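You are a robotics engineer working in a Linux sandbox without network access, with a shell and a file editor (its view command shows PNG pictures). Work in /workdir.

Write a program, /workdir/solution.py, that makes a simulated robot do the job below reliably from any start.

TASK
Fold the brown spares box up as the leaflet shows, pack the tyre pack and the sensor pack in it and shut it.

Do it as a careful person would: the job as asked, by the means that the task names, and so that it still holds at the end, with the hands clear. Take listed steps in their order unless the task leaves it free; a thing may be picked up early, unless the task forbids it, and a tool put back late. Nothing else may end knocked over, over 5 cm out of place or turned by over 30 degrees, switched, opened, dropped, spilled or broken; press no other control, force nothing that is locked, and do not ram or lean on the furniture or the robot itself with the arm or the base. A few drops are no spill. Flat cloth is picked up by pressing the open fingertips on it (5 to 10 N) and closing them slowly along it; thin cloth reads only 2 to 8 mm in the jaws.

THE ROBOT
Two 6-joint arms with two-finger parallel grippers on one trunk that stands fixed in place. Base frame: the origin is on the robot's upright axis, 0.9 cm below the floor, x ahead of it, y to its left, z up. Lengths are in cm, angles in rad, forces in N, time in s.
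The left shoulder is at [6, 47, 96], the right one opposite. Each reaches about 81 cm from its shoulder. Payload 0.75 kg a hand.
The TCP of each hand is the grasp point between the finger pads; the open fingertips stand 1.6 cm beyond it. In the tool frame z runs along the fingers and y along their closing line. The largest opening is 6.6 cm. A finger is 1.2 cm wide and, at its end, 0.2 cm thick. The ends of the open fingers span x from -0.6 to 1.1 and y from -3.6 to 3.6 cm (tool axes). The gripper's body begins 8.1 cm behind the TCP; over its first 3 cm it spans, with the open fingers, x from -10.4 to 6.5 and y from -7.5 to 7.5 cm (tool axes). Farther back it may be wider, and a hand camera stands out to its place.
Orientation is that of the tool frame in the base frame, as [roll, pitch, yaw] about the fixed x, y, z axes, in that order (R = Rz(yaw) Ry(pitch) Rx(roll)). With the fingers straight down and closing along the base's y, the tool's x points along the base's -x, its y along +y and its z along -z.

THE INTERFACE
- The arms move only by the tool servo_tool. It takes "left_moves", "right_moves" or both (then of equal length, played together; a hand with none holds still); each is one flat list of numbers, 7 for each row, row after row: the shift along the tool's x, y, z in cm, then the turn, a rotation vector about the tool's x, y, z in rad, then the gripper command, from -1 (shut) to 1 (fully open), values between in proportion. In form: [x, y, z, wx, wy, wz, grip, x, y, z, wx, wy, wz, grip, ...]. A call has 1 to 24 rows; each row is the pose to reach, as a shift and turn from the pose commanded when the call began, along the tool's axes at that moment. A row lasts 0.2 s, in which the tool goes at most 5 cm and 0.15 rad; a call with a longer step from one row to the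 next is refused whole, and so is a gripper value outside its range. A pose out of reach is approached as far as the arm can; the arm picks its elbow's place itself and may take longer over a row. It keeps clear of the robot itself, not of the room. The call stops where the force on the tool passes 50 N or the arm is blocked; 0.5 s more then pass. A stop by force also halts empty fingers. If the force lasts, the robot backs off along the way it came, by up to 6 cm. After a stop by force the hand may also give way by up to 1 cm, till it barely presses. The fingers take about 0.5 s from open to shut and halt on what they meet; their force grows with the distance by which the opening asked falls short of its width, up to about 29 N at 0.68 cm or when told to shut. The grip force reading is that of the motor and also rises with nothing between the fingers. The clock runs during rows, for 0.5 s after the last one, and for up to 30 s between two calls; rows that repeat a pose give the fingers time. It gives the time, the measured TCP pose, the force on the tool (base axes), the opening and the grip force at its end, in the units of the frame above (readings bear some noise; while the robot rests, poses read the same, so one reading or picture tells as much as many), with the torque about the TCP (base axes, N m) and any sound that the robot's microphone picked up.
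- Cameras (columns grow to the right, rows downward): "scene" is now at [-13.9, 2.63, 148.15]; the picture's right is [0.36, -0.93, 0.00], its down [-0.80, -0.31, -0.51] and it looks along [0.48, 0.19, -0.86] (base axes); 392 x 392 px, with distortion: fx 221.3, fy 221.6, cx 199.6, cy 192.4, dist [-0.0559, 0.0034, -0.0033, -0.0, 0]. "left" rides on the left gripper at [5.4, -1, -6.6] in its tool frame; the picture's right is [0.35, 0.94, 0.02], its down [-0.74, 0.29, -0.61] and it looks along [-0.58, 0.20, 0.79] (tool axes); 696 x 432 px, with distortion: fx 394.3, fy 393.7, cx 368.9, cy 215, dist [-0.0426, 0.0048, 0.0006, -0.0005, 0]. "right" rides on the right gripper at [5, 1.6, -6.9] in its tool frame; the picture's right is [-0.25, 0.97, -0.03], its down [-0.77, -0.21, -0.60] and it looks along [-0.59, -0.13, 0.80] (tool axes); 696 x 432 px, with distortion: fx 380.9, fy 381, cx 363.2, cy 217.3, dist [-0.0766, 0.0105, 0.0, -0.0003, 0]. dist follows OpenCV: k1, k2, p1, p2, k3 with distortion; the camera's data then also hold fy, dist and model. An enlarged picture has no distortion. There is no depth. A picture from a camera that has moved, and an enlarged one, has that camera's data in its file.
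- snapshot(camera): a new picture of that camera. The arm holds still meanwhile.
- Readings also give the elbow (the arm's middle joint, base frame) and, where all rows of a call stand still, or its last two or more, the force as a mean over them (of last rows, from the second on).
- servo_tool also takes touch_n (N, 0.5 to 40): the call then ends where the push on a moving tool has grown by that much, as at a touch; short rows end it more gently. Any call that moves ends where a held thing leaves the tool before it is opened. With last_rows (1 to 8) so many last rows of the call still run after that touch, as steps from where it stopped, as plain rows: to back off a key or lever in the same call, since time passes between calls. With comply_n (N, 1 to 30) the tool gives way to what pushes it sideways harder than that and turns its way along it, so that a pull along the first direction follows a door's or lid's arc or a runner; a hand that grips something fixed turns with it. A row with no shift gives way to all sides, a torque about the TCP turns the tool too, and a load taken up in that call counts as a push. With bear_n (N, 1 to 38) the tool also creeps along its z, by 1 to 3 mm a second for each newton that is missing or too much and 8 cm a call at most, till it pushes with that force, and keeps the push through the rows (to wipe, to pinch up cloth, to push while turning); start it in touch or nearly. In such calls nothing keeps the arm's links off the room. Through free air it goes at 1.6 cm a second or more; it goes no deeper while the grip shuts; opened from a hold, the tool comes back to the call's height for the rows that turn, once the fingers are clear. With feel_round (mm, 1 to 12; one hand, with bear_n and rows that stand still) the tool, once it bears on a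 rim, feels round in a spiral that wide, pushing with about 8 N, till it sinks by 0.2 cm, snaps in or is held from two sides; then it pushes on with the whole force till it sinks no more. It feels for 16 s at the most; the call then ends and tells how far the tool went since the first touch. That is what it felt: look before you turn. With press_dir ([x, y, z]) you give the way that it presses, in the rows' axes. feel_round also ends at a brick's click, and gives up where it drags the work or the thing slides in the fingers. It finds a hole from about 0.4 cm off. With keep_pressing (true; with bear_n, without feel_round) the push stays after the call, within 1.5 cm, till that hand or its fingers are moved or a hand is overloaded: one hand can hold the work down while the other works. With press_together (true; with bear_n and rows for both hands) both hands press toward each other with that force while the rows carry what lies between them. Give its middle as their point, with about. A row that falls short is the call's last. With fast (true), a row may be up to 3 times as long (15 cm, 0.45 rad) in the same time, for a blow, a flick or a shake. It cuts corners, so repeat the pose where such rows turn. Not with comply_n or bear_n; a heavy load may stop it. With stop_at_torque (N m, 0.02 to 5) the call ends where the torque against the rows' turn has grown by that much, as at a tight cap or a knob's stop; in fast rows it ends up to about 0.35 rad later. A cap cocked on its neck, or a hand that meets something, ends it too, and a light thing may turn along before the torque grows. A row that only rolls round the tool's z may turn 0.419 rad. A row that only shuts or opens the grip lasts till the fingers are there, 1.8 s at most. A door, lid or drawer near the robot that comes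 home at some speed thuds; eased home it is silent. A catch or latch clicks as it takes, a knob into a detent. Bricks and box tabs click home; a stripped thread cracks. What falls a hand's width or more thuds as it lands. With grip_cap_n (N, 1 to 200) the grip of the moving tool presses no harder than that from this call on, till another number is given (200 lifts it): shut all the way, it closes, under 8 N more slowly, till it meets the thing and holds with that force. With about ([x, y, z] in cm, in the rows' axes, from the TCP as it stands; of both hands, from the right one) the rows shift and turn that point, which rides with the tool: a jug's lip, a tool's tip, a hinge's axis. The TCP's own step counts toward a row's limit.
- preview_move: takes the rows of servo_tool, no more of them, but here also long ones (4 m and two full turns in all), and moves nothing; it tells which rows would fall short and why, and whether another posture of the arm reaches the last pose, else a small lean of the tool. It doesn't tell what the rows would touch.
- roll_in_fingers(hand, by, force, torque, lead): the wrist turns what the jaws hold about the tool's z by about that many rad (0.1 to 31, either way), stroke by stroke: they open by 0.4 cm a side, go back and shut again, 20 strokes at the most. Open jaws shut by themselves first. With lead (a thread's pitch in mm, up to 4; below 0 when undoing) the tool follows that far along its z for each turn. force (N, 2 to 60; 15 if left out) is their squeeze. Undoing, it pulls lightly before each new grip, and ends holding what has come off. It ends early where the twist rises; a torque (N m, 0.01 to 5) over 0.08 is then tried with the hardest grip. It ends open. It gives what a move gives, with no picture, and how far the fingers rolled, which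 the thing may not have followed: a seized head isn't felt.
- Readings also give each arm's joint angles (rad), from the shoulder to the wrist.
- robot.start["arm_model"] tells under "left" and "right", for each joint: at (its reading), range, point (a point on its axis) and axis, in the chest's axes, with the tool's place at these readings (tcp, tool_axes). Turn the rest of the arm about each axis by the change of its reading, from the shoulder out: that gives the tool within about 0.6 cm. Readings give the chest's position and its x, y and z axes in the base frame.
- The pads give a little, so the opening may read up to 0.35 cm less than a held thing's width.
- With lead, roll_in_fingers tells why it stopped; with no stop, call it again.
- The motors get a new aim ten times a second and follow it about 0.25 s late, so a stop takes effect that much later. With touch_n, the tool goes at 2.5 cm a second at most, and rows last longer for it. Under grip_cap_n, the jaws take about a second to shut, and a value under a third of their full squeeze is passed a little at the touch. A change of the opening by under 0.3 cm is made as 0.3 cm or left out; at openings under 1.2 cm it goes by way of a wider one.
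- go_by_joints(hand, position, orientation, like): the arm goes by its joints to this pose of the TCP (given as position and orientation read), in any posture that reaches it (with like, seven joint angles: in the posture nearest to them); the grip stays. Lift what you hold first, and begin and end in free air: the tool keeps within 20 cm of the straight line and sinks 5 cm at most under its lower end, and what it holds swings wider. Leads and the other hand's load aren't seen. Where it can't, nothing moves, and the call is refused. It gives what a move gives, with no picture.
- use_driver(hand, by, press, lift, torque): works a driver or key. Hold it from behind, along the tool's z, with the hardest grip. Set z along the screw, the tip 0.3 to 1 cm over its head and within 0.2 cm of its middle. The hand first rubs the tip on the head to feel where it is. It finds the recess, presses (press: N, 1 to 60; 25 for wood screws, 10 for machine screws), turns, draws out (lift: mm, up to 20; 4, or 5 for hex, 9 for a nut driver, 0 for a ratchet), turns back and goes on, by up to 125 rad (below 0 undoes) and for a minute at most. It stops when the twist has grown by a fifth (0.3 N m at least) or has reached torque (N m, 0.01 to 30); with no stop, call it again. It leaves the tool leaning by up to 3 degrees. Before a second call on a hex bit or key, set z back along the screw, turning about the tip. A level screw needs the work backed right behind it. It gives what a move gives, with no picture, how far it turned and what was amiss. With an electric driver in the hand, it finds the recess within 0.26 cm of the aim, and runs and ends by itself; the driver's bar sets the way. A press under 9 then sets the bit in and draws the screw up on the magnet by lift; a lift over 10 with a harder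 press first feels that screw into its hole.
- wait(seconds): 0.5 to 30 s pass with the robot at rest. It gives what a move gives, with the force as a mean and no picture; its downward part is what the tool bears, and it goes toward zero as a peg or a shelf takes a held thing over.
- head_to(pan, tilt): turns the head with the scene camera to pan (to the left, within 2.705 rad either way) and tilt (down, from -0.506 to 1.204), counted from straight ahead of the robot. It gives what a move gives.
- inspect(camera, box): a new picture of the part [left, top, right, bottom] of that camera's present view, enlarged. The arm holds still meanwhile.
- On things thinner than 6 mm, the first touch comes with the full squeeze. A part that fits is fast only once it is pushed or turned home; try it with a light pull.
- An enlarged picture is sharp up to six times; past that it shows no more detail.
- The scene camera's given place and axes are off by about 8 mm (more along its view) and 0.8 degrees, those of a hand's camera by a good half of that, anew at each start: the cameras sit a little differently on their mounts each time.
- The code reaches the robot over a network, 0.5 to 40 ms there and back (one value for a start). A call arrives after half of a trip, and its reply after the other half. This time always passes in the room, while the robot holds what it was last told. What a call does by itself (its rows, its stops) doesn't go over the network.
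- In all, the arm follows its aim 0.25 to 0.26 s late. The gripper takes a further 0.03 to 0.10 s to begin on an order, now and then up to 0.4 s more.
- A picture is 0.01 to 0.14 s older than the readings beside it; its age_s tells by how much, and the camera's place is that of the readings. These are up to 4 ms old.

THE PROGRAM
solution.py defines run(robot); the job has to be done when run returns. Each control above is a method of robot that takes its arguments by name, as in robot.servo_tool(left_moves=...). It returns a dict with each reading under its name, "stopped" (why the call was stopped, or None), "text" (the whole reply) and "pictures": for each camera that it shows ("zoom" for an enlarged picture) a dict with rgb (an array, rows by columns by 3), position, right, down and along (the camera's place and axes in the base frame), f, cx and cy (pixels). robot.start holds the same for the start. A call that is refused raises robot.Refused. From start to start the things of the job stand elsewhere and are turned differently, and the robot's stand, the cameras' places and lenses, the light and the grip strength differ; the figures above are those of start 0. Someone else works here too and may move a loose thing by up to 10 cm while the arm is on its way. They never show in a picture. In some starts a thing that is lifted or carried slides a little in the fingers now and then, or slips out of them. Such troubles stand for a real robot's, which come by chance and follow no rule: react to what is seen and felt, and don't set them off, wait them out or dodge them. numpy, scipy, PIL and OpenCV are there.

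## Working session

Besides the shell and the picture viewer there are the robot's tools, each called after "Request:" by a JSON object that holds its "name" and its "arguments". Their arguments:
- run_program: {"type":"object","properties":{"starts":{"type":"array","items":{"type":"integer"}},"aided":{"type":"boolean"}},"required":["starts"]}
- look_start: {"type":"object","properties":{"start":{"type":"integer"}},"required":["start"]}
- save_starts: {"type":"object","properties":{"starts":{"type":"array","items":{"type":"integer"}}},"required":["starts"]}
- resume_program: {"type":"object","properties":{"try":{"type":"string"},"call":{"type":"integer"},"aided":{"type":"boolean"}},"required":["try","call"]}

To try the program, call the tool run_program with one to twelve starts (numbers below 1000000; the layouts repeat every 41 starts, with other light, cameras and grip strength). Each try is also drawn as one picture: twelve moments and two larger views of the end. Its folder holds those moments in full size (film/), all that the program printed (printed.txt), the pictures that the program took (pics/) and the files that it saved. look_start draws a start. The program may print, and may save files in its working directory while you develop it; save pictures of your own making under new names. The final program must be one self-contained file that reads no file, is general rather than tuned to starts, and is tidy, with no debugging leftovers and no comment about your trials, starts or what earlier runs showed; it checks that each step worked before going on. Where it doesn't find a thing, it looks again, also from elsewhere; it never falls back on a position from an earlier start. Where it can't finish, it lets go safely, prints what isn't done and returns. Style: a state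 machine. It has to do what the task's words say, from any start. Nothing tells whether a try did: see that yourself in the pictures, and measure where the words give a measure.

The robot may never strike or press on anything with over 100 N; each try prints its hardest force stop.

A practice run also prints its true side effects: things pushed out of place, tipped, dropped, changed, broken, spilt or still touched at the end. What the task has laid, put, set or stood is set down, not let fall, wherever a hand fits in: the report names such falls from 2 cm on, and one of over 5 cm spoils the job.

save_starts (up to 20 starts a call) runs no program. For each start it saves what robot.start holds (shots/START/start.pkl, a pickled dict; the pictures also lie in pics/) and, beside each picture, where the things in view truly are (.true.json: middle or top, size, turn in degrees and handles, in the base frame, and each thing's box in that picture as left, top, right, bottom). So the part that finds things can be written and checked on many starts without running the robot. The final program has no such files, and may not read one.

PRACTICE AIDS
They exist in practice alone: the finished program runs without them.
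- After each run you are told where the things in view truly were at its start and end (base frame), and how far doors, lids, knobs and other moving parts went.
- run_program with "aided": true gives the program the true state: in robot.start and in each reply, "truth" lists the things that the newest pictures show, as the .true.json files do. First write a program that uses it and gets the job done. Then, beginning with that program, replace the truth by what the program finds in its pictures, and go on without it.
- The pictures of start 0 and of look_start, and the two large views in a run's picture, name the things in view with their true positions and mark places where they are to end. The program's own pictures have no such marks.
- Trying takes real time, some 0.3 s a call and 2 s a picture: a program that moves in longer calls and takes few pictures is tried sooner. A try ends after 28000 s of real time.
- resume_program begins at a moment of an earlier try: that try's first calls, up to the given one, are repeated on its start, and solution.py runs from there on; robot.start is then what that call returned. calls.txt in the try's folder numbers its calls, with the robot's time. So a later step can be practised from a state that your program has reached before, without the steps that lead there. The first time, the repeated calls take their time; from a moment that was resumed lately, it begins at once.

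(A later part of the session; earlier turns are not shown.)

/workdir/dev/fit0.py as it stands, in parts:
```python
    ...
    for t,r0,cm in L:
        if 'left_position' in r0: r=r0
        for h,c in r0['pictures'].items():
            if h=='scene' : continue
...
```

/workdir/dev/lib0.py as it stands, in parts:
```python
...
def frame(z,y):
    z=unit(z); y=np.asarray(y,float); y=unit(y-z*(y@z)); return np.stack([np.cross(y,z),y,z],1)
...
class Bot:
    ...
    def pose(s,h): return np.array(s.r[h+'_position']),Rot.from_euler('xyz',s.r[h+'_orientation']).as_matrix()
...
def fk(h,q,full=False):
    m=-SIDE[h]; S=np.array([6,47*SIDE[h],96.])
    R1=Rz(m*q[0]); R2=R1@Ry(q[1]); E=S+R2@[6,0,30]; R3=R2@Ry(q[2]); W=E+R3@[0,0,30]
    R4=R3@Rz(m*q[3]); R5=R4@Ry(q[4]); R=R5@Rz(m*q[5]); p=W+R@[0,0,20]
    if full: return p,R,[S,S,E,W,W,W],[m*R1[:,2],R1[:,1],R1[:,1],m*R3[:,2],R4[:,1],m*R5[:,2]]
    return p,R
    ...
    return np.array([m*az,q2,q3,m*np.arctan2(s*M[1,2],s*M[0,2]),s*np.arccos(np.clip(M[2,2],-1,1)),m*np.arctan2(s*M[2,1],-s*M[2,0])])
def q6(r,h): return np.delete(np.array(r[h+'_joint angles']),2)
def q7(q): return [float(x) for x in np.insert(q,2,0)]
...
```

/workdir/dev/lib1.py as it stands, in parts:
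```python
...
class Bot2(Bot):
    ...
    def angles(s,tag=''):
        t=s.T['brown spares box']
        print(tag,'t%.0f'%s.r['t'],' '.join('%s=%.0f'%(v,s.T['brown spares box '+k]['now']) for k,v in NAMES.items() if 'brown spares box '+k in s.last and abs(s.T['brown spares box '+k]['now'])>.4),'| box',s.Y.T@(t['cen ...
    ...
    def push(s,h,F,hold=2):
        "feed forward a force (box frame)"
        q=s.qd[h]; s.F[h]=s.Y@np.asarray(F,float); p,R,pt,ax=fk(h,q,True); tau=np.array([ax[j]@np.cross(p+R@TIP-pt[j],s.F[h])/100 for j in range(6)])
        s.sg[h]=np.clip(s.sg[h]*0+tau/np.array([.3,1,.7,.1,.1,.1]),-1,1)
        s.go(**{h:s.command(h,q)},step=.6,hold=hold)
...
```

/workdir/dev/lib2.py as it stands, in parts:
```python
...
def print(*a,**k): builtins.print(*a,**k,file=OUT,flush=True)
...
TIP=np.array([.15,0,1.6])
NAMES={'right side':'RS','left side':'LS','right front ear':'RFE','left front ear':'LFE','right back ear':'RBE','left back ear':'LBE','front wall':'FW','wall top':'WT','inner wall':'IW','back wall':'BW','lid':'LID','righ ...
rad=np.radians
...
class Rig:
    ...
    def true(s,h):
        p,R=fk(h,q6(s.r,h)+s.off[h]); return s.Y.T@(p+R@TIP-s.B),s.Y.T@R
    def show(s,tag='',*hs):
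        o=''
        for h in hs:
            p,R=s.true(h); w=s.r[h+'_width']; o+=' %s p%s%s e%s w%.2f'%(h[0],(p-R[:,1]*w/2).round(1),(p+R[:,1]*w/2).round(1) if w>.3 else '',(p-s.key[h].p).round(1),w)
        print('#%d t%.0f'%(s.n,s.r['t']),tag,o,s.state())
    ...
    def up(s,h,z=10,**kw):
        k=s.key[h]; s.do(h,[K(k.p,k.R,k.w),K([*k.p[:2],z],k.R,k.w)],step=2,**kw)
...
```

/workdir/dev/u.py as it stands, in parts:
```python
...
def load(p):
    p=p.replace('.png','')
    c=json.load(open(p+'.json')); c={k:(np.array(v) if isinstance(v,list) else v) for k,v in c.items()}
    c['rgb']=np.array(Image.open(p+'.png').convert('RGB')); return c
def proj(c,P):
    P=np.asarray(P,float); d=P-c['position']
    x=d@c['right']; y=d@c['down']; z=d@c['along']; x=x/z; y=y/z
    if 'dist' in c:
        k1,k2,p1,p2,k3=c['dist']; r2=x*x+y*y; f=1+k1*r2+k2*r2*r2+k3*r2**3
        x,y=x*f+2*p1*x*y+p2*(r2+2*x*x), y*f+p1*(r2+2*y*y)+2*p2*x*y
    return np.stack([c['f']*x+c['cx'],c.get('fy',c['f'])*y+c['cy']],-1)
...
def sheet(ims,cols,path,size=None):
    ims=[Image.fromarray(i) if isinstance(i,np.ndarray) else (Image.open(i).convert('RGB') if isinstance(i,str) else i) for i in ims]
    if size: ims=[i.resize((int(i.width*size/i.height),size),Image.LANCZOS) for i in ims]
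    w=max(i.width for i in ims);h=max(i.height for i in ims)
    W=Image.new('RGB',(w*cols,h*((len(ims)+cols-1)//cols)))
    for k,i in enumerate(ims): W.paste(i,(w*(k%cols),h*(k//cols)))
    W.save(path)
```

View /tmp/a.png

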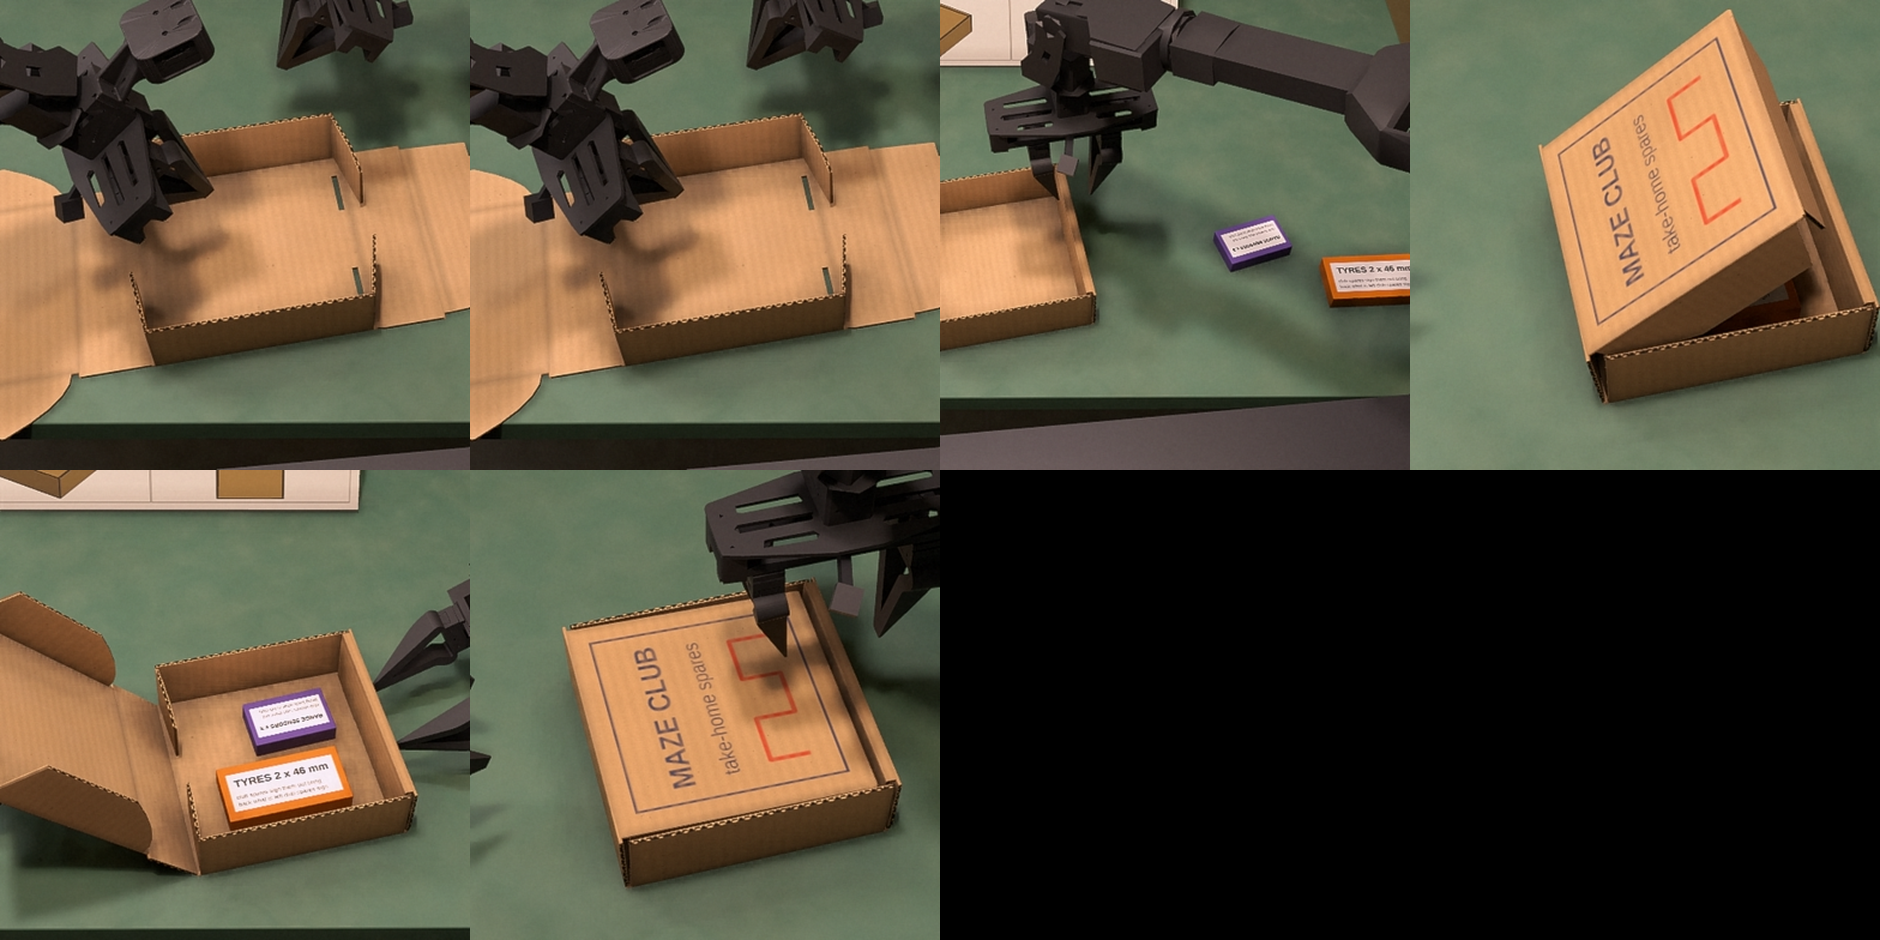

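```bash
mkdir -p /workdir/src && cd /workdir/src && cat > a_head.py <<'EOF'
"""Folds a roll-end card box from its flat blank, packs two packs in it and shuts it.

Lengths are in cm and forces in N. Joint angles are in radians, all other angles in degrees.
The box frame has its origin on the table under the middle of the box's base: u runs from
the near side to the far side, v from the front wall to the lid, and z up.
"""
import itertools
import re
from dataclasses import dataclass, field, replace

import cv2
import numpy as np
from scipy.optimize import least_squares
from scipy.spatial.transform import Rotation


class Trouble(Exception):
    """A step did not go as planned; the job looks again and goes on from what it sees."""


class GiveUp(Exception):
    """The job cannot be finished."""


# ---------------------------------------------------------------- geometry

EX, EY, EZ = np.eye(3)


def vec(*values):
    return np.array(values, float)


def sind(angle):
    return np.sin(np.radians(angle))


def cosd(angle):
    return np.cos(np.radians(angle))


def norm(vectors):
    return np.linalg.norm(vectors, axis=-1)


def bearing(vector):
    return np.degrees(np.arctan2(vector[1], vector[0]))


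def rotation(rotvec):
    return Rotation.from_rotvec(rotvec).as_matrix()


def rotvec(matrix):
    return Rotation.from_matrix(matrix).as_rotvec()


def about(axis, radians):
    """Rotation matrices about one unit axis, for an angle or an array of angles."""
    skew = np.cross(np.eye(3), axis)
    radians = np.asarray(radians, float)[..., None, None]
    return np.eye(3) + np.sin(radians) * skew + (1 - np.cos(radians)) * (skew @ skew)


def turn(axis, degrees):
    return about(axis, np.radians(degrees))


@dataclass(frozen=True)
class Frame:
    """A rigid placement. Calling it takes points from the frame to the frame's parent."""
    p: np.ndarray
    R: np.ndarray

    @staticmethod
    def level(x, y, z, yaw):
        return Frame(vec(x, y, z), turn(EZ, yaw))

    @property
    def yaw(self):
        return bearing(self.R[:, 0])

    def __call__(self, points):
        return np.asarray(points, float) @ self.R.T + self.p

    def __matmul__(self, other):
        return Frame(self(other.p), self.R @ other.R)

    def local(self, points):
        return (np.asarray(points, float) - self.p) @ self.R

    def inverse(self):
        return Frame(-self.p @ self.R, self.R.T)

    def nudged(self, change):
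        """Shifted by change[:3] and turned by change[3:], both in its own axes."""
        return self @ Frame(change[:3], rotation(np.radians(change[3:])))

    def change_to(self, other):
        return np.r_[self.local(other.p), np.degrees(rotvec(self.R.T @ other.R))]

    def distance(self, other, lever=20):
        """How far a point at `lever` from the origin lies apart in the two frames, at most."""
        change = self.change_to(other)
        return norm(change[:3]) + lever * np.radians(norm(change[3:]))


EOF
cat > b_arm.py <<'EOF'
# ---------------------------------------------------------------- the arms

SIDE = {'left': 1, 'right': -1}
OTHER = {'left': 'right', 'right': 'left'}
JOINT_LOW = vec(-3.054, -1.815, 0.035, -3.054, -1.832, -3.054)
JOINT_HIGH = vec(3.054, 1.221, 3.106, 3.054, 2.199, 3.054)
UPPER_ARM, FOREARM, HAND = vec(6, 0, 30), 30.0, 20.0
FINGERTIP = vec(0.15, 0, 1.6)

# How far each soft joint gives: per N m of weight, per N m of push, and to its own friction.
JOINT_SAG = np.radians([0, 0.172, 0.11, 1.5, 0.85, 0])
JOINT_GIVE = np.radians([0.85, 0.25, 0.27, 1.5, 0.85, 2.5])
JOINT_LAG = np.radians([0.29, 0.62, 0.45, 0.1, 0.1, 0.33])
JOINT_REVERSAL_TORQUE = vec(0.15, 0.5, 0.35, 0.05, 0.05, 0.05)

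# Outer corners of the gripper's body and the wrist, in tool axes from the fingertips.
HAND_HULL = np.array([[6.5, 0, -8.3], [-10.4, 2.2, -9.7], [-10.4, -2.2, -9.7], [-11, 0, -14],
                      *itertools.product((-2, 2), (-7.5, 7.5), (-9.7,)),
                      *itertools.product((-3, 3), (-3.5, 3.5), (-21.6,))])


def shoulder(hand):
    return vec(6, 47 * SIDE[hand], 96)


def links(hand, joints):
    """The tool's frame, and a point on and the direction of each joint's axis."""
    roll = -SIDE[hand] * EZ
    spans = (0 * EZ, UPPER_ARM, FOREARM * EZ, 0 * EZ, 0 * EZ, HAND * EZ)
    p, R, points, axes = shoulder(hand), np.eye(3), [], []
    for axis, angle, span in zip((roll, EY, EY, roll, EY, roll), joints, spans):
        points.append(p)
        axes.append(R @ axis)
        R = R @ about(axis, angle)
        p = p + R @ span
    return Frame(p, R), np.array(points), np.array(axes)


def solve_arm(hand, tips, R):
    """Joint angles for fingertip poses (arrays of them too), and the reach left to spare."""
    roll = -SIDE[hand]
    wrist = tips - R @ (FINGERTIP + HAND * EZ) - shoulder(hand)
    upper, crank = norm(UPPER_ARM), np.arctan2(UPPER_ARM[0], UPPER_ARM[2])
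    bend = np.arccos(np.clip(
        (norm(wrist) ** 2 - upper ** 2 - FOREARM ** 2) / (2 * upper * FOREARM), -1, 1))
    swing = np.arctan2(wrist[..., 1], wrist[..., 0])
    lift = (np.arctan2(norm(wrist[..., :2]), wrist[..., 2]) - crank
            - np.arctan2(FOREARM * np.sin(bend), upper + FOREARM * np.cos(bend)))
    rest = about(EY, -(lift + bend + crank)) @ about(EZ, -swing) @ R
    joints = np.stack([roll * swing, lift, bend + crank,
                       roll * np.arctan2(rest[..., 1, 2], rest[..., 0, 2]),
                       np.arccos(np.clip(rest[..., 2, 2], -1, 1)),
                       roll * np.arctan2(rest[..., 2, 1], -rest[..., 2, 0])], -1)
    return joints, upper + FOREARM - norm(wrist)


def posture_margin(hand, tips, R):
    """Roughly how many cm a pose is from full stretch, a joint's limit or a straight wrist."""
    joints, spare = solve_arm(hand, tips, R)
    to_limit = np.minimum(joints - JOINT_LOW, JOINT_HIGH - joints).min(-1)
    return np.minimum.reduce([spare - 0.6, 25 * (to_limit - 0.04), 15 * (joints[..., 4] - 0.1)])


def weight_torques(tool, points, axes):
    top, elbow, wrist = points[0], points[2], points[3]
    masses = [(1, (top + elbow) / 2, 0.8), (2, elbow + 0.35 * (wrist - elbow), 0.35),
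              (3, elbow + 0.8 * (wrist - elbow), 0.45), (4, wrist + tool.R @ vec(0, 0, 4), 0.2),
              (5, wrist + tool.R @ vec(-1.5, 0, 9), 0.6)]
    torques = np.zeros(6)
    for joint, centre, kg in masses:
        torques[:joint + 1] -= np.cross(axes, centre - points)[:joint + 1, 2] * kg * 0.0981
    return torques


def attitude(heading, tilt, bank=0):
    """Fingers down with their tips leading toward `heading` by `tilt`, and to its left by `bank`.

    The jaws close across the heading.
    """
    return turn(EZ, heading) @ turn(EX, bank) @ turn(EY, 180 - tilt)


def tip_drop(R):
    """How far the lowest corner of a leaning fingertip lies under its middle."""
    return 0.45 * abs(R[2, 0]) + 0.2 * abs(R[2, 1])


@dataclass(frozen=True)
class Key:
    """A key pose: the point between the fingertips, the tool's axes, its opening and its push."""
    p: np.ndarray
    R: np.ndarray
    opening: float = 0.0
    push: np.ndarray = field(default_factory=lambda: np.zeros(3))

    def placed(self, frame):
        return Key(frame(self.p), frame.R @ self.R, self.opening, frame.R @ self.push)

    def pushing(self, *push):
        return replace(self, push=vec(*push))

    def opened(self, opening):
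        return Key(self.p, self.R, opening)

    def raised_to(self, height):
        return Key(vec(*self.p[:2], height), self.R, self.opening)

    def toward(self, other, part):
        return Key(self.p + part * (other.p - self.p),
                   self.R @ rotation(part * rotvec(self.R.T @ other.R)),
                   self.opening + part * (other.opening - self.opening),
                   self.push + part * (other.push - self.push))


class Arm:
    """One arm's calibration, and the commands that bring its true fingertips to a key pose."""

    def __init__(self, hand):
        self.hand = hand
        self.zero_errors = np.zeros(6)
        self.camera_error = np.zeros(6)
        self.read_joints = self.aimed_joints = self.commanded = self.key = None
        self.friction_side = np.zeros(6)

    def tool(self):
        return links(self.hand, self.read_joints + self.zero_errors)[0]

    def joints_for(self, key):
        joints, spare = solve_arm(self.hand, key.p, key.R)
        joints = joints - self.zero_errors
        if spare <= 0 or (joints < JOINT_LOW).any() or (joints > JOINT_HIGH).any():
            raise Trouble(f'the {self.hand} hand cannot reach {key.p.round(1)}')
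        return joints

    def command_for(self, key, push_change=np.zeros(3)):
        """The tool pose to ask for, so that weight, friction and push leave the tips at `key`."""
        joints = self.joints_for(key)
        tool, points, axes = links(self.hand, joints)
        levers = np.cross(axes, tool(FINGERTIP) - points) / 100
        drive = ((joints - self.aimed_joints) / np.radians(0.08)
                 + levers @ push_change / JOINT_REVERSAL_TORQUE)
        self.friction_side = np.clip(self.friction_side + drive, -1, 1)
        self.aimed_joints = joints
        return links(self.hand, joints - JOINT_SAG * weight_torques(tool, points, axes)
                     + JOINT_LAG * self.friction_side + JOINT_GIVE * (levers @ key.push))[0]


EOF
cd /workdir; cat > /tmp/t.py <<'EOF'
import sys; sys.path.insert(0,'dev')
exec(open('src/a_head.py').read()+open('src/b_arm.py').read())
import lib0, json, pickle
for h in SIDE:
    q=np.array([.5,.4,1.3,.7,.9,-1]); t,pt,ax=links(h,q); p,R,P,A=lib0.fk(h,q,True)
    print(abs(t.p-p).max(),abs(t.R-R).max(),abs(pt-P).max(),abs(ax-A).max(),solve_arm(h,t(FINGERTIP),t.R))
from u import *
for i in range(20):
    c=load(f'shots/{i}/pics/000_scene'); T={t['name']:t for t in json.load(open(f'shots/{i}/pics/000_scene.true.json'))}
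    im=c['rgb'].astype(float)+4; ch=np.stack([np.log(im[...,0]/im[...,1]),np.log(im[...,2]/im[...,1])],-1)
    b=T['brown spares box']; F=Frame.level(*b['centre'],b['yaw'])
    def at(P): uv=proj(c,P).round().astype(int); return np.median(ch[uv[:,1],uv[:,0]],0).round(2), np.median(im[uv[:,1],uv[:,0]],0)
    o=[at(F([[u,v,0] for u in (0,3) for v in range(-16,30,3)])),at(F([[u,v,0] for u in (0,5,10) for v in (-23,38,41)]))]
    for n,k in (('tyre pack',0),('sensor pack',1)):
        if n not in T: continue
        l,t,r,bt=T[n]['box']; x=ch[t:bt,l:r].reshape(-1,2); o.append((np.median(x[np.argsort(x[:,k])[-20:]],0).round(2),))
    print(i,*[str(v) for x in o for v in x])
EOF
python3 /tmp/t.py
```

```text
7.105427357601002e-15 2.220446049250313e-16 7.105427357601002e-15 2.220446049250313e-16 (array([ 0.5,  0.4,  1.3,  0.7,  0.9, -1. ]), np.float64(8.976495688524203))
7.105427357601002e-15 2.220446049250313e-16 7.105427357601002e-15 2.220446049250313e-16 (array([ 0.5,  0.4,  1.3,  0.7,  0.9, -1. ]), np.float64(8.976495688524203))Traceback (most recent call last):
  File "/tmp/t.py", line 9, in <module>
    c=load(f'shots/{i}/pics/000_scene'); T={t['name']:t for t in json.load(open(f'shots/{i}/pics/000_scene.true.json'))}
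                                            ~^^^^^^^^
TypeError: string indices must be integers, not 'str'
```

```bash
cd /workdir; sed -i "s/000_scene.true.json'))}/000_scene.true.json'))['things']}/" /tmp/t.py; python3 /tmp/t.py | tail -20; python3 - <<'EOF'
import json,glob
for i in range(20):
    T={}
    for f in glob.glob(f'/workdir/shots/{i}/pics/*.true.json'):
        for t in json.load(open(f))['things']: T[t['name']]=t
    if i==0: print([n for n in T if 'spares box' not in n])
    print(i,[(t['centre'],t['yaw']) for n,t in T.items() if n in('brown spares box','tyre pack','sensor pack') or 'leaf' in n],[t['size'] for n,t in T.items() if 'leaf' in n])
EOF
```

```text
0 [ 0.21 -0.4 ] [236.5 192.  129. ] [-0.05 -0.16] [167. 170. 150.] [ 0.72 -1.23] [0.25 0.37]
1 [ 0.21 -0.32] [227. 184. 133.] [-0.15 -0.17] [133. 156. 131.] [ 0.7  -1.62] [0.2  0.42]
2 [ 0.18 -0.39] [221.  184.5 124. ] [-0.13 -0.19] [124. 142. 118.] [ 0.69 -2.12] [0.21 0.4 ]
3 [ 0.13 -0.38] [255.5 225.  152. ] [-0.06 -0.26] [147. 154. 121.] [ 0.5  -0.81] [0.28 0.39]
4 [ 0.32 -0.19] [244.5 176.  145. ] [ 0.05 -0.08] [142. 134. 126.] [ 0.84 -1.17] [0.39 0.46]
5 [ 0.2  -0.39] [244.  200.  136.5] [-0.12 -0.19] [167. 189. 158.] [ 0.55 -1.34] [0.2  0.34]
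6 [ 0.11 -0.23] [235.  212.5 169.5] [-0.09 -0.21] [186. 205. 167.] [ 0.78 -1.08] [0.22 0.41]
7 [ 0.15 -0.41] [227.  194.5 128.5] [-0.18 -0.22] [130. 156. 126.] [ 0.59 -1.01] [0.07 0.16]
8 [ 0.25 -0.37] [218.5 169.5 116.5] [-0.02 -0.2 ] [135. 137. 112.] [ 0.59 -0.9 ] [0.22 0.23]
9 [ 0.24 -0.45] [237. 187. 120.] [-0.09 -0.2 ] [129. 135. 111.] [ 0.57 -1.22] [0.32 0.47]
10 [ 0.16 -0.43] [225.  192.  124.5] [-0.11 -0.26] [137. 152. 118.] [ 0.59 -2.53] [0.29 0.35]
11 [ 0.26 -0.37] [240.5 185.  128.5] [-0.06 -0.28] [137. 132. 111.] [ 0.82 -1.02] [0.16 0.11]
12 [ 0.24 -0.38] [245.  193.5 133. ] [-0.18 -0.35] [124. 150. 106.] [ 0.58 -1.03] [0.14 0.17]
13 [ 0.27 -0.37] [207.  157.5 108.5] [-0.03 -0.15] [140. 144. 124.] [ 0.54 -0.59] [0.25 0.3 ]
14 [ 0.26 -0.3 ] [231. 179. 132.] [-0.08 -0.17] [137. 149. 126.] [ 0.52 -1.01] [0.2  0.33]
15 [ 0.17 -0.36] [216.5 183.  128.5] [-0.2  -0.23] [113. 139. 109.] [ 0.69 -2.17] [0.26 0.56]
16 [ 0.24 -0.21] [226.5 177.5 144.5] [-0.04 -0.08] [153. 157. 144.] [ 0.39 -0.34] [0.23 0.38]
17 [ 0.15 -0.36] [259.  223.5 157. ] [-0.02 -0.18] [171. 173. 146.] [ 0.43 -0.83] [0.33 0.29]
18 [ 0.3  -0.33] [236.5 175.  125.5] [-0.09 -0.15] [149. 164. 140.] [ 0.72 -1.69] [0.33 0.43]
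19 [ 0.04 -0.27] [235. 226. 173.] [-0.15 -0.11] [128. 148. 134.] [ 0.44 -0.85] [0.15 0.46]
['tyre pack', 'sensor pack']
0 [([38.1, 27.9, 75.1], 22.0), ([37.5, -6.9, 75.9], -103.0), ([55.8, 6.5, 75.9], 43.0)] []
1 [([46.5, 9.9, 74.0], -9.0), ([38.0, -14.6, 74.7], -71.0), ([33.5, -27.1, 74.7], -150.0)] []
2 [([30.7, 18.8, 75.0], 6.0), ([48.1, -8.4, 75.7], 109.0), ([36.5, -4.9, 75.8], 66.0), ([60.7, 25.9, 88.1], -86.0)] [[42.0, 19.3, 26.5]]
3 [([42.1, 2.9, 75.0], -10.0), ([34.6, -28.0, 75.7], -159.0), ([57.8, -31.5, 75.8], 72.0)] []
4 [([43.3, 7.8, 74.1], 16.0), ([51.6, -22.8, 74.8], 84.0), ([34.7, -28.2, 74.8], -169.0)] []
5 [([38.3, 27.9, 74.4], 14.0), ([55.2, -0.5, 75.1], -55.0), ([48.1, -4.3, 75.1], 80.0)] []
6 [([31.9, 16.6, 74.8], -5.0), ([42.4, -17.1, 75.6], -90.0), ([30.7, -13.5, 75.6], -113.0), ([64.4, 26.1, 87.9], -96.0)] [[42.0, 19.3, 26.5]]
7 [([35.3, 15.5, 74.2], 11.0), ([34.1, -19.6, 74.9], 132.0), ([41.0, -7.2, 75.0], -6.0), ([61.4, 24.3, 87.4], -74.0)] [[42.0, 19.3, 26.5]]
8 [([35.6, 9.8, 74.6], -29.0), ([33.0, -24.8, 75.4], -146.0), ([36.4, -14.9, 75.4], -180.0)] []
9 [([38.7, 4.1, 74.6], 15.0), ([52.1, -16.0, 75.3], 43.0), ([45.8, -27.7, 75.4], 82.0)] []
10 [([27.5, 10.9, 73.6], 4.0), ([39.8, -25.6, 74.3], -67.0), ([52.7, -5.4, 74.4], 99.0), ([59.6, 25.7, 86.7], -85.0)] [[42.0, 19.3, 26.5]]
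11 [([37.3, 11.6, 74.1], 26.0), ([38.8, -24.8, 74.9], 79.0), ([53.3, -13.0, 74.9], -177.0)] []
12 [([49.3, 21.4, 73.3], -15.0), ([47.6, -21.9, 74.0], 15.0), ([34.5, -0.1, 74.0], 176.0)] []
13 [([32.4, 9.2, 73.2], -16.0), ([50.4, -21.5, 74.0], -26.0), ([30.5, -18.0, 73.9], 65.0)] []
14 [([35.5, 11.8, 73.5], -8.0), ([54.0, -3.7, 74.2], 147.0), ([29.5, -18.6, 74.2], -178.0)] []
15 [([36.1, 11.3, 75.0], -2.0), ([46.7, -19.3, 75.7], 137.0), ([57.9, -11.5, 75.8], 85.0)] []
16 [([31.4, 7.1, 73.5], 5.0), ([24.4, -21.5, 74.2], 13.0), ([49.6, -15.2, 74.3], 137.0), ([65.9, 17.7, 86.6], -90.0)] [[42.0, 19.3, 26.5]]
17 [([41.1, 6.8, 74.9], 3.0), ([51.0, -18.3, 75.6], 11.0), ([30.1, -17.4, 75.6], -112.0)] []
18 [([39.9, 3.4, 74.7], 6.0), ([34.4, -36.0, 75.5], -93.0), ([40.4, -24.4, 75.4], 104.0)] []
19 [([31.2, 11.1, 73.9], 5.0), ([43.9, -13.5, 74.6], -33.0), ([33.2, -37.3, 74.6], 112.0), ([66.0, 15.6, 87.0], -68.0)] [[42.0, 19.3, 26.5]]
```

```bash
cd /workdir/src && cat > c_box.py <<'EOF'
# ---------------------------------------------------------------- the box

CARD = 0.3
HALF_BASE = 8.65
SIDE_HEIGHT = 5.27
EAR_HINGE = 8.3
WALL_HEIGHT = 5.3
WALL_TOP = 0.68
INNER_WALL = 5.02
LID_LENGTH = 16.25
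HALF_LID = 8.2
WING_WIDTH = 4.42
FLAP_HINGE = HALF_BASE + WALL_HEIGHT + LID_LENGTH
FLAP_WIDTH = 4.3
ACROSS = {'near': -1, 'far': 1}
ALONG = {'front': -1, 'back': 1}


@dataclass(frozen=True)
class Panel:
    """A panel as it lies in the flat blank. Its outline begins and ends on its crease."""
    parent: str
    outward: np.ndarray
    outline: np.ndarray

    def rim(self, spacing=0.35):
        """Points along the outline in the middle of the card, and the outline's direction."""
        points, directions = [], []
        for a, b in zip(self.outline[:-1], self.outline[1:]):
            length = norm(b - a)
            for reach in np.arange(0.3, length - 0.25, spacing):
                points.append(a + (b - a) * reach / length)
                directions.append((b - a) / length)
        return np.array(points), np.array(directions)


def cut_blank():
    def panel(parent, outward, corners, flip=(1, 1)):
        return Panel(parent, outward, np.c_[np.array(corners) * flip, [CARD / 2] * len(corners)])

    def mirrored(*half):
        return [*half, *((-u, v) for u, v in reversed(half))]

    panels = {
        'base': panel('', EY, mirrored((8.65, -8.65), (8.65, 8.65))),
        'front wall': panel('base', -EY, mirrored((8.77, -8.65), (8.77, -13.97))),
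        'wall top': panel('front wall', -EY, mirrored((8.35, -13.97), (8.35, -14.65))),
        'inner wall': panel('wall top', -EY, mirrored(
            (8.35, -14.65), (8.08, -19.67), (6.5, -19.67), (6.3, -19.97), (3.2, -19.97),
            (3, -19.67))),
        'back wall': panel('base', EY, mirrored((8.62, 8.65), (8.62, 13.95))),
        'lid': panel('back wall', EY, mirrored((8.2, 13.95), (8.2, 30.2))),
        'flap': panel('lid', EY, mirrored((7.67, 30.2), (6.5, 34.5))),
    }
    for side, s in ACROSS.items():
        panels[f'{side} side'] = panel(
            'base', s * EX, [(8.65, -8.3), (13.92, -8.3), (13.92, 8.3), (8.65, 8.3)], (s, 1))
        panels[f'{side} wing'] = panel(
            'lid', s * EX, [(8.2, 29.4), (12.62, 27.7), (12.62, 19.45), (11.1, 16.5),
                            (10, 15.35), (9.15, 14.75), (8.2, 14.55)], (s, 1))
        for end, e in ALONG.items():
            panels[f'{side} {end} ear'] = panel(
                f'{side} side', e * EY,
                [(8.97, 8.3), (8.97, 14.25), (12.75, 14.25), (13.73, 12.35), (13.73, 8.3)], (s, e))
    return panels


PANELS = cut_blank()
RIMS = {name: panel.rim() for name, panel in PANELS.items()}
CHART_CELLS, CHART_CORNER = 25, vec(-15, -21)


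def chart_blank():
    """A raster of the flat blank that holds each panel's number, counted from 1."""
    chart = np.zeros((57 * CHART_CELLS, 30 * CHART_CELLS), np.uint8)
    for number, panel in enumerate(PANELS.values(), 1):
        corners = np.round((panel.outline[:, :2] - CHART_CORNER) * CHART_CELLS)
        cv2.fillPoly(chart, [corners.astype(np.int32)], number)
    return chart


CHART = chart_blank()


def carried_by(name):
    """A panel and all that turn with it."""
    return [name] + [carried for child, panel in PANELS.items() if panel.parent == name
                     for carried in carried_by(child)]


class Box:
    """The box at a place, with each crease folded by an angle."""

    def __init__(self, place, angles=None):
        self.place = place
        self.angles = {**dict.fromkeys(PANELS, 0.0), **(angles or {})}
        self.frames = {'': place}
        for name, panel in PANELS.items():
            R, pivot = turn(np.cross(panel.outward, EZ), self.angles[name]), panel.outline[0]
            self.frames[name] = self.frames[panel.parent] @ Frame(pivot - R @ pivot, R)

    def at(self, place):
        return Box(place, self.angles)

    def folded(self, angles):
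        return Box(self.place, {**self.angles, **angles})

    def rims(self, names=PANELS):
        """Points on the panels' outlines, with the outline's direction and the panel's normal."""
        parts = [(self.frames[name](RIMS[name][0]), RIMS[name][1] @ self.frames[name].R.T,
                  np.tile(self.frames[name].R[:, 2], (len(RIMS[name][0]), 1))) for name in names]
        return [np.concatenate(part) for part in zip(*parts)]

    def depth(self, eye, targets):
        """Where the rays from the eye meet card, in parts of the way to the targets, or inf."""
        nearest = np.full(targets.shape[:-1], np.inf)
        for number, name in enumerate(PANELS, 1):
            start = self.frames[name].local(eye)
            rays = self.frames[name].local(targets) - start
            for face in (0, CARD):
                part = (face - start[2]) / (rays[..., 2] + 1e-9)
                cells = (start[:2] + part[..., None] * rays[..., :2] - CHART_CORNER) * CHART_CELLS
                cells = np.clip(cells + 0.5, 0, np.array(CHART.shape[::-1]) - 1).astype(int)
                met = (CHART[cells[..., 1], cells[..., 0]] == number) & (part > 0)
                nearest = np.where(met, np.minimum(part, nearest), nearest)
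        return nearest

    def silhouette(self, eye, names=PANELS):
        """Points of these panels on the box's outline as the eye sees it, and the way out."""
        points, directions, normals = self.rims(names)
        across = np.cross(directions, points - eye)
        across /= norm(across)[:, None]
        free = [np.isinf(self.depth(eye, points + way * vec(0.25, 0.5, 0.8)[:, None, None] * across))
                .all(0) for way in (1, -1)]
        out = np.where(free[0][:, None], across, -across)
        points = points + CARD / 2 * normals * np.sign((normals * out).sum(1))[:, None]
        return points[free[0] != free[1]], out[free[0] != free[1]]


EOF
cat > d_see.py <<'EOF'
# ---------------------------------------------------------------- seeing

PLATFORM_EDGE, PLATFORM_TOP = 17.7, 83.0
CAMERA_DOUBT = vec(0.8, 0.8, 1.3, 0.8, 0.8, 0.8)


class Picture:
    """A picture with its lens and its camera's frame (x right, y down, z ahead)."""

    def __init__(self, data):
        axes = np.stack([data['right'], data['down'], data['along']], 1)
        self.camera = Frame(vec(*data['position']), rotation(rotvec(axes)))
        self.focal = vec(data['f'], data.get('fy', data['f']))
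        self.centre = vec(data['cx'], data['cy'])
        self.distortion = vec(*data.get('dist', np.zeros(5)))
        self.rgb = cv2.GaussianBlur(np.asarray(data['rgb'], np.float32), (0, 0), 0.7)
        red, green, blue = np.moveaxis(np.log(self.rgb + 6), -1, 0)
        self.redness, self.blueness, self.light = red - green, blue - green, (red + green) / 2
        self.warmth = self.redness - 0.35 * self.blueness
        self.covered = np.zeros(red.shape, np.float32)

    def project(self, points, camera=None):
        local = (camera or self.camera).local(points)
        flat = local[..., :2] / np.maximum(local[..., 2:], 0.5)
        k1, k2, p1, p2, _ = self.distortion
        x, y = np.moveaxis(np.clip(flat, -1.4, 1.4), -1, 0)
        r2 = np.minimum(x * x + y * y, 2)
        skew = np.stack([2 * p1 * x * y + p2 * (r2 + 2 * x * x),
                         p1 * (r2 + 2 * y * y) + 2 * p2 * x * y], -1)
        return (flat * (1 + k1 * r2 + k2 * r2 * r2)[..., None] + skew) * self.focal + self.centre

    def on_level(self, pixels, height):
        """The points at this height that the pixels show."""
        flat = (np.asarray(pixels, float) - self.centre) / self.focal
        flat = cv2.undistortPoints(flat.reshape(-1, 1, 2), np.eye(3), self.distortion)[:, 0]
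        rays = np.c_[flat, np.ones(len(flat))] @ self.camera.R.T
        return self.camera.p + rays * (height - self.camera.p[2]) / rays[:, 2:]

    @staticmethod
    def read(image, pixels, outside=0):
        grid = np.asarray(pixels, np.float32).reshape(len(pixels), -1, 2)
        values = cv2.remap(image, grid, None, cv2.INTER_LINEAR, borderValue=outside)
        return values.reshape(pixels.shape[:-1])

    def shows(self, points):
        """Whether points are in the picture, and hidden by neither the platform nor the fingers."""
        eye = self.camera.p
        part = (PLATFORM_TOP - points[..., 2]) / max(eye[2] - points[..., 2].max(), 1)
        behind = (eye[0] < PLATFORM_EDGE) & (
            points[..., 0] + part * (eye[0] - points[..., 0]) < PLATFORM_EDGE + 1)
        return ~behind & (self.read(self.covered, self.project(points), outside=1) < 0.01)

    def cover(self, corners, margin):
        hull = cv2.convexHull(np.clip(self.project(corners), -5000, 5000).astype(np.int32))
        cv2.fillPoly(self.covered, [hull], 1)
        cv2.polylines(self.covered, [hull], True, 1, 2 * margin)


def level_grid(x_range, y_range, height, cell):
    x, y = np.meshgrid(np.arange(*x_range, cell), np.arange(*y_range, cell), indexing='ij')
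    return np.stack([x, y, np.full(x.shape, height)], -1)


def disc(radius):
    return cv2.getStructuringElement(cv2.MORPH_ELLIPSE, (2 * radius + 1,) * 2)


def largest_blob(mask):
    count, labels, stats, _ = cv2.connectedComponentsWithStats(mask.astype(np.uint8))
    return labels == 1 + stats[1:, cv2.CC_STAT_AREA].argmax() if count > 1 else mask & False


def search_box(picture, box, reach, swing, names=PANELS, cell=0.4):
    """The box moved to where its outline best parts warm card from green table."""
    x, y, z = box.place.p
    span = reach + 46
    grid = level_grid((x - span, x + span), (y - span, y + span), z, cell)
    seen = picture.shows(grid)
    warmth = cv2.GaussianBlur(picture.read(picture.warmth, picture.project(grid)), (0, 0), 1.2)
    slope = np.stack(np.gradient(warmth), -1) * cv2.erode(seen.astype(np.uint8), disc(3))[..., None]
    slope = cv2.GaussianBlur(slope / (norm(slope)[..., None] + 0.03), (0, 0), 1)
    size, best = len(grid) - int(2 * reach / cell), (-np.inf, box)
    for yaw in box.place.yaw + np.arange(-swing, swing + 1, 2):
        points, out = box.at(Frame.level(x, y, z, yaw)).silhouette(picture.camera.p, names)
        rays = np.stack([points, points + 0.2 * out]) - picture.camera.p
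        on, off = picture.camera.p + rays * (z - picture.camera.p[2]) / rays[..., 2:]
        cells = np.clip(np.round((on - grid[0, 0])[:, :2] / cell).astype(int), 0, size - 1)
        stencil = np.zeros((size, size, 2), np.float32)
        np.add.at(stencil, tuple(cells.T), (on - off)[:, :2] / norm(on - off)[:, None] / len(on))
        scores = cv2.matchTemplate(slope.astype(np.float32), stencil, cv2.TM_CCORR)
        i, j = np.unravel_index(scores.argmax(), scores.shape)
        if scores[i, j] > best[0]:
            best = scores[i, j], (i, j, yaw)
    return best


EOF
```

```text
(no output)
```

```bash
cd /workdir; ls runs/*/log.pkl; python3 -c "
import sys,glob; sys.path.insert(0,'dev')
from u import *
g=sorted(glob.glob('runs/003*/pics/*left.png'))[1:4]+sorted(glob.glob('runs/003*/pics/*right.png'))[1:4]
sheet(g,3,'/tmp/a.png',380)
"
```

```text
runs/003_start18/log.pkl
runs/006_start18/log.pkl
runs/007_start18/log.pkl
runs/008_start18/log.pkl
runs/009_start18/log.pkl
runs/010_start18/log.pkl
runs/011_start18/log.pkl
runs/012_start18/log.pkl
runs/013_start18/log.pklTraceback (most recent call last):
  File "<string>", line 5, in <module>
    sheet(g,3,'/tmp/a.png',380)
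    ~~~~~^^^^^^^^^^^^^^^^^^^^^^
  File "/workdir/dev/u.py", line 23, in sheet
    w=max(i.width for i in ims);h=max(i.height for i in ims)
ValueError: max() iterable argument is empty
```

View /tmp/a.png

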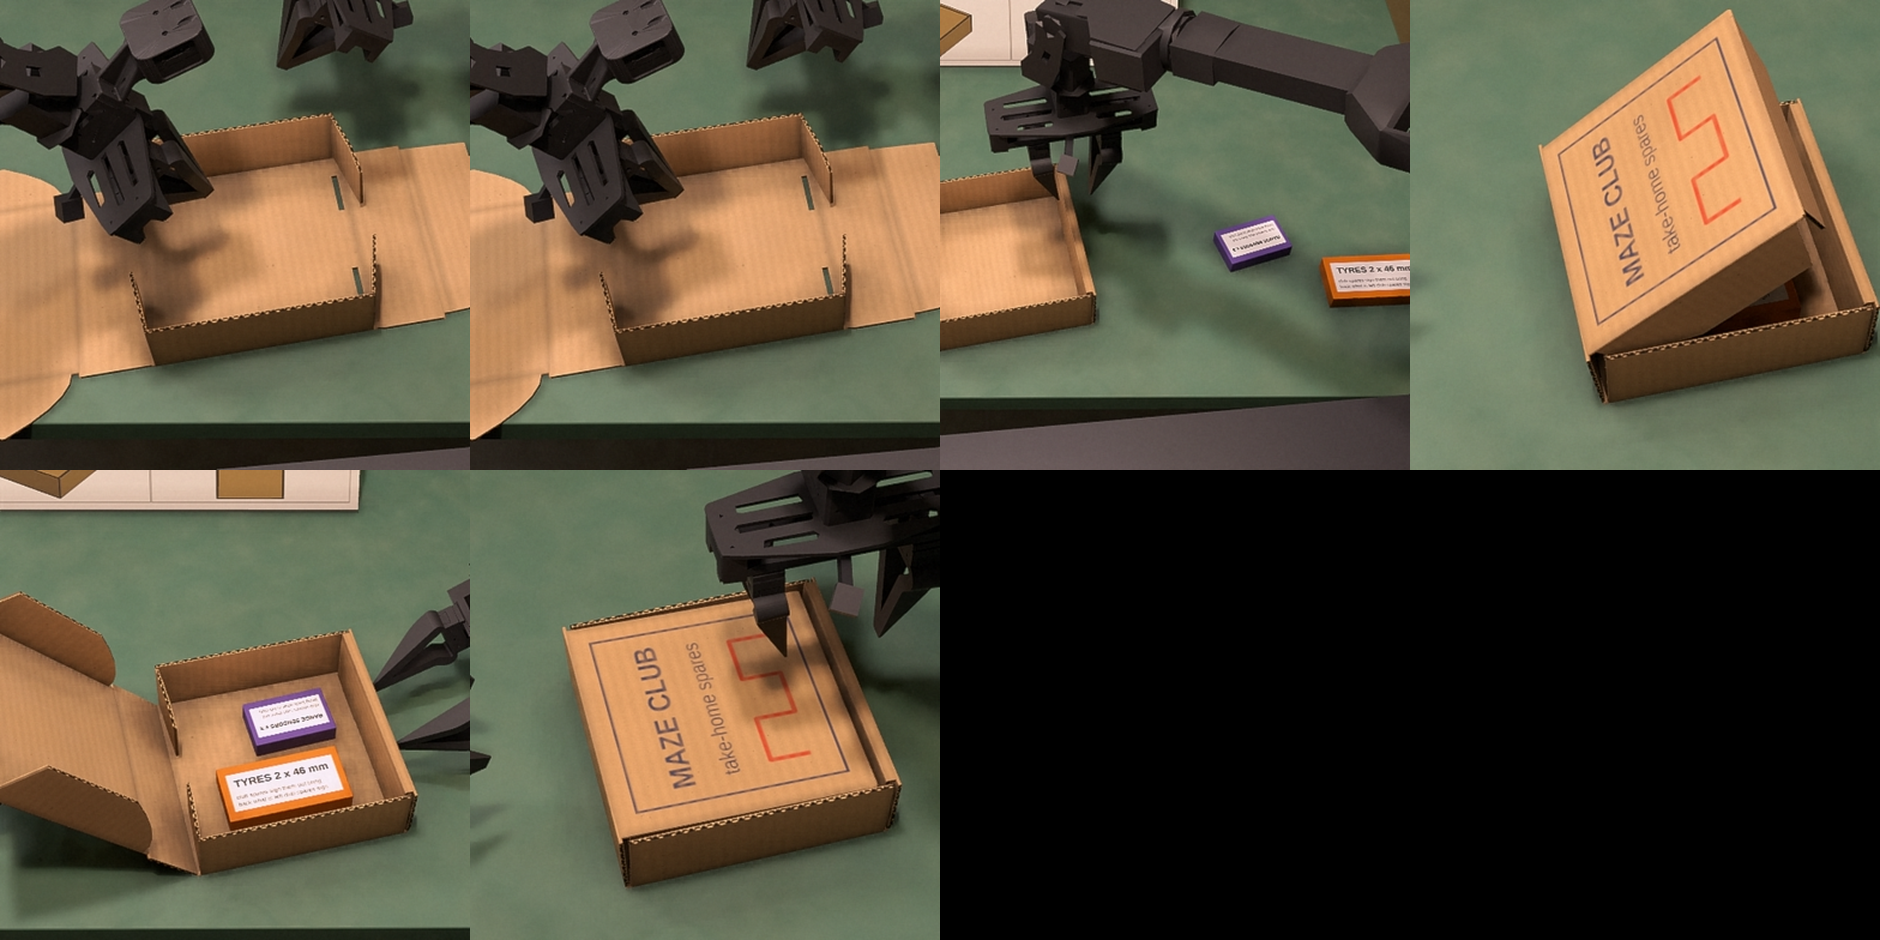

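```bash
cd /workdir/src && python3 - <<'EOF'
s=open('d_see.py').read()
s=s[:s.index('def search_box')]
s+='''def search_box(picture, box, reach, swing, names=PANELS, cell=0.4):
    """The box moved, within a reach and a swing, to where its outline best parts card from table."""
    x, y, z = box.place.p
    eye, radius = picture.camera.p, 46
    span = reach + radius
    grid = level_grid((x - span, x + span), (y - span, y + span), z, cell)
    seen = cv2.erode(picture.shows(grid).astype(np.uint8), disc(3))
    warmth = cv2.GaussianBlur(picture.read(picture.warmth, picture.project(grid)), (0, 0), 1.2)
    slope = np.stack(np.gradient(warmth), -1) * seen[..., None]
    slope = cv2.GaussianBlur(slope / (norm(slope)[..., None] + 0.03), (0, 0), 1).astype(np.float32)
    size, matches = int(2 * radius / cell), []
    for yaw in box.place.yaw + np.arange(-swing, swing + 1, 2):
        points, out = box.at(Frame.level(x, y, z, yaw)).silhouette(eye, names)
        rays = np.stack([points, points + 0.2 * out]) - eye
        on, off = (eye + rays * (z - eye[2]) / rays[..., 2:])[..., :2]
        cells = np.clip(np.round((on - (x, y) + radius) / cell).astype(int), 0, size - 1)
        stencil = np.zeros((size, size, 2), np.float32)
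        np.add.at(stencil, tuple(cells.T), (on - off) / norm(on - off)[:, None] / len(on))
        _, score, _, (j, i) = cv2.minMaxLoc(cv2.matchTemplate(slope, stencil, cv2.TM_CCORR))
        matches.append((score, x + i * cell - reach, y + j * cell - reach, z, yaw))
    return box.at(Frame.level(*max(matches)[1:]))


class Outline:
    """Where a picture shows the step from card to table, near a box's expected outline."""

    def __init__(self, picture, box, within, names=PANELS):
        points, out = box.silhouette(picture.camera.p, names)
        seen = picture.shows(points)
        points, out = points[seen], out[seen]
        if len(points) < 30:
            raise Trouble('too little of the box is in view')
        pixels = picture.project(points)
        directions = np.cross(out, points - picture.camera.p)
        along = picture.project(points + 0.05 * directions / norm(directions)[:, None]) - pixels
        along /= norm(along)[:, None]
        normals = along[:, ::-1] * (1, -1)
        normals *= np.sign((normals * (picture.project(points + 0.05 * out) - pixels)).sum(1))[:, None]
        steps = np.arange(-within - 2, within + 2.1, 0.5)
        lines = pixels[:, None] + normals[:, None] * steps[:, None]
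        profile = np.mean([picture.read(picture.warmth, lines + aside * along[:, None])
                           for aside in (-2, -1, 0, 1, 2)], 0)
        drop, steps = profile[:, :-6] - profile[:, 6:], steps[3:-3]
        peak = 1 + (drop * (1 - 0.4 * abs(steps) / within))[:, 1:-1].argmax(1)
        before, top, after = (drop[np.arange(len(peak)), peak + k] for k in (-1, 0, 1))
        offsets = steps[peak] + 0.25 * np.clip((before - after) / (before - 2 * top + after - 1e-9), -1, 1)
        found = top > 0.06
        self.picture, self.expected = picture, len(points)
        self.points, self.normals = box.place.local(points[found]), normals[found]
        self.pixels = (pixels + normals * offsets[:, None])[found]

    def misses(self, place, camera):
        shown = self.picture.project(place(self.points), camera)
        return ((shown - self.pixels) * self.normals).sum(1)

    def agreement(self, place):
        """The share of the expected outline that was found where it belongs."""
        return (abs(self.misses(place, self.picture.camera)) < 1.5).sum() / self.expected


def fit_box(picture, box, names=PANELS):
    """The box placed exactly on its outline in the picture, and how well they agree."""
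    for within in (8, 4, 3):
        outline, place = Outline(picture, box, within, names), box.place

        def moved(change):
            return place.nudged(vec(change[0], change[1], 0, 0, 0, change[2]))

        fit = least_squares(lambda change: np.r_[outline.misses(moved(change), picture.camera), change],
                            np.zeros(3), loss='cauchy', f_scale=within / 5)
        box = box.at(moved(fit.x))
    return box, outline.agreement(box.place)


def fit_camera(picture, box, ranges, trust):
    """Moves the picture's camera to where the box looks as it does.

    Gives the outline's agreement and the information that the picture holds on the camera's pose.
    """
    given = picture.camera
    for within in ranges:
        outline, camera = Outline(picture, box, within), picture.camera

        def misses(change):
            moved = camera.nudged(change)
            return np.r_[outline.misses(box.place, moved),
                         trust * within * given.change_to(moved) / CAMERA_DOUBT]

        fit = least_squares(misses, np.zeros(6), loss='cauchy', f_scale=within / 5)
        picture.camera = camera.nudged(fit.x)
    return outline.agreement(box.place), fit.jac.T @ fit.jac


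def locate_camera(picture, box, reach=8, swing=8):
    """Finds the true pose of a picture's camera from the flat blank that it shows."""
    apparent = search_box(picture, box, reach, swing)
    picture.camera = box.place @ apparent.place.inverse() @ picture.camera
    return fit_camera(picture, box, (28, 18, 10, 5, 3), 0.03)


'''
open('d_see.py','w').write(s)
EOF
cat > /workdir/dev/L.py <<'EOF'
# loads the program's sources for offline work
import sys,glob,pickle,json,os,time,types
sys.path.insert(0,'/workdir/dev')
from u import load,sheet
for _f in sorted(glob.glob('/workdir/src/[a-y]_*.py')): exec(compile(open(_f).read(),_f,'exec'))
np.set_printoptions(precision=2,suppress=True,linewidth=170)
if os.path.exists('/tmp/a.png'): os.remove('/tmp/a.png')
def draw(pic,*sets,scale=1):
    im=np.clip(pic.rgb*(1-.3*pic.covered[...,None]*vec(0,1,1)),0,255).astype(np.uint8); im=cv2.resize(im,None,fx=scale,fy=scale,interpolation=cv2.INTER_CUBIC)
    for P,c in zip(sets,[(255,0,0),(0,0,255),(255,255,0),(0,255,255),(255,0,255)]):
        for x in pic.project(P): cv2.circle(im,tuple(np.clip(((x+.5)*scale-.5)*8,-9999,99999).round().astype(int).tolist()),7,c,-1,cv2.LINE_AA,3)
    return im
EOF
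cd /workdir; cat > /tmp/t.py <<'EOF'
import sys; sys.path.insert(0,'/workdir/dev')
from L import *
import fit0
Lg=pickle.load(open('runs/003_start18/log.pkl','rb')); box=Box(Frame.level(39.9,3.4,74.55,6)); ims=[]
for t,r0,cm in Lg:
    if 'left_position' in r0: r=r0
    for h,c in r0['pictures'].items():
        if h not in SIDE: continue
        p=Picture(c); tool=links(h,np.delete(r[h+'_joint angles'],2))[0]; w=r[h+'_width']/2
        for s in (1,-1): p.cover(tool([(x,s*y,z) for z,xs,ys in ((1.6,(-.6,1.1),(w,w+.3)),(-4.5,(-1.5,1.8),(w,w+2.2))) for x in xs for y in ys]),22)
        t0=time.time(); a,H=locate_camera(p,box); o=fit0.fit(c,box.place.p+[0,0,.3],box.place.R)
        if len(ims)%3==0: print(h,round(a,2),round(time.time()-t0,1),p.camera.change_to(Frame(o[0],o[1])),np.sqrt(np.diag(np.linalg.inv(H))))
        ims.append(draw(p,box.silhouette(p.camera.p)[0]))
sheet(ims[::8],3,'/tmp/a.png',400)
EOF
python3 /tmp/t.py
```

```text
Traceback (most recent call last):
  File "/tmp/t.py", line 11, in <module>
    t0=time.time(); a,H=locate_camera(p,box); o=fit0.fit(c,box.place.p+[0,0,.3],box.place.R)
                        ~~~~~~~~~~~~~^^^^^^^
  File "/workdir/src/d_see.py", line 170, in locate_camera
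    return fit_camera(picture, box, (28, 18, 10, 5, 3), 0.03)
  File "/workdir/src/d_see.py", line 154, in fit_camera
    outline, camera = Outline(picture, box, within), picture.camera
                      ~~~~~~~^^^^^^^^^^^^^^^^^^^^^^
  File "/workdir/src/d_see.py", line 104, in __init__
    raise Trouble('too little of the box is in view')
L.Trouble: too little of the box is in view
```

View /tmp/a.png

```text
The path /tmp/a.png does not exist. Please provide a valid path.
```

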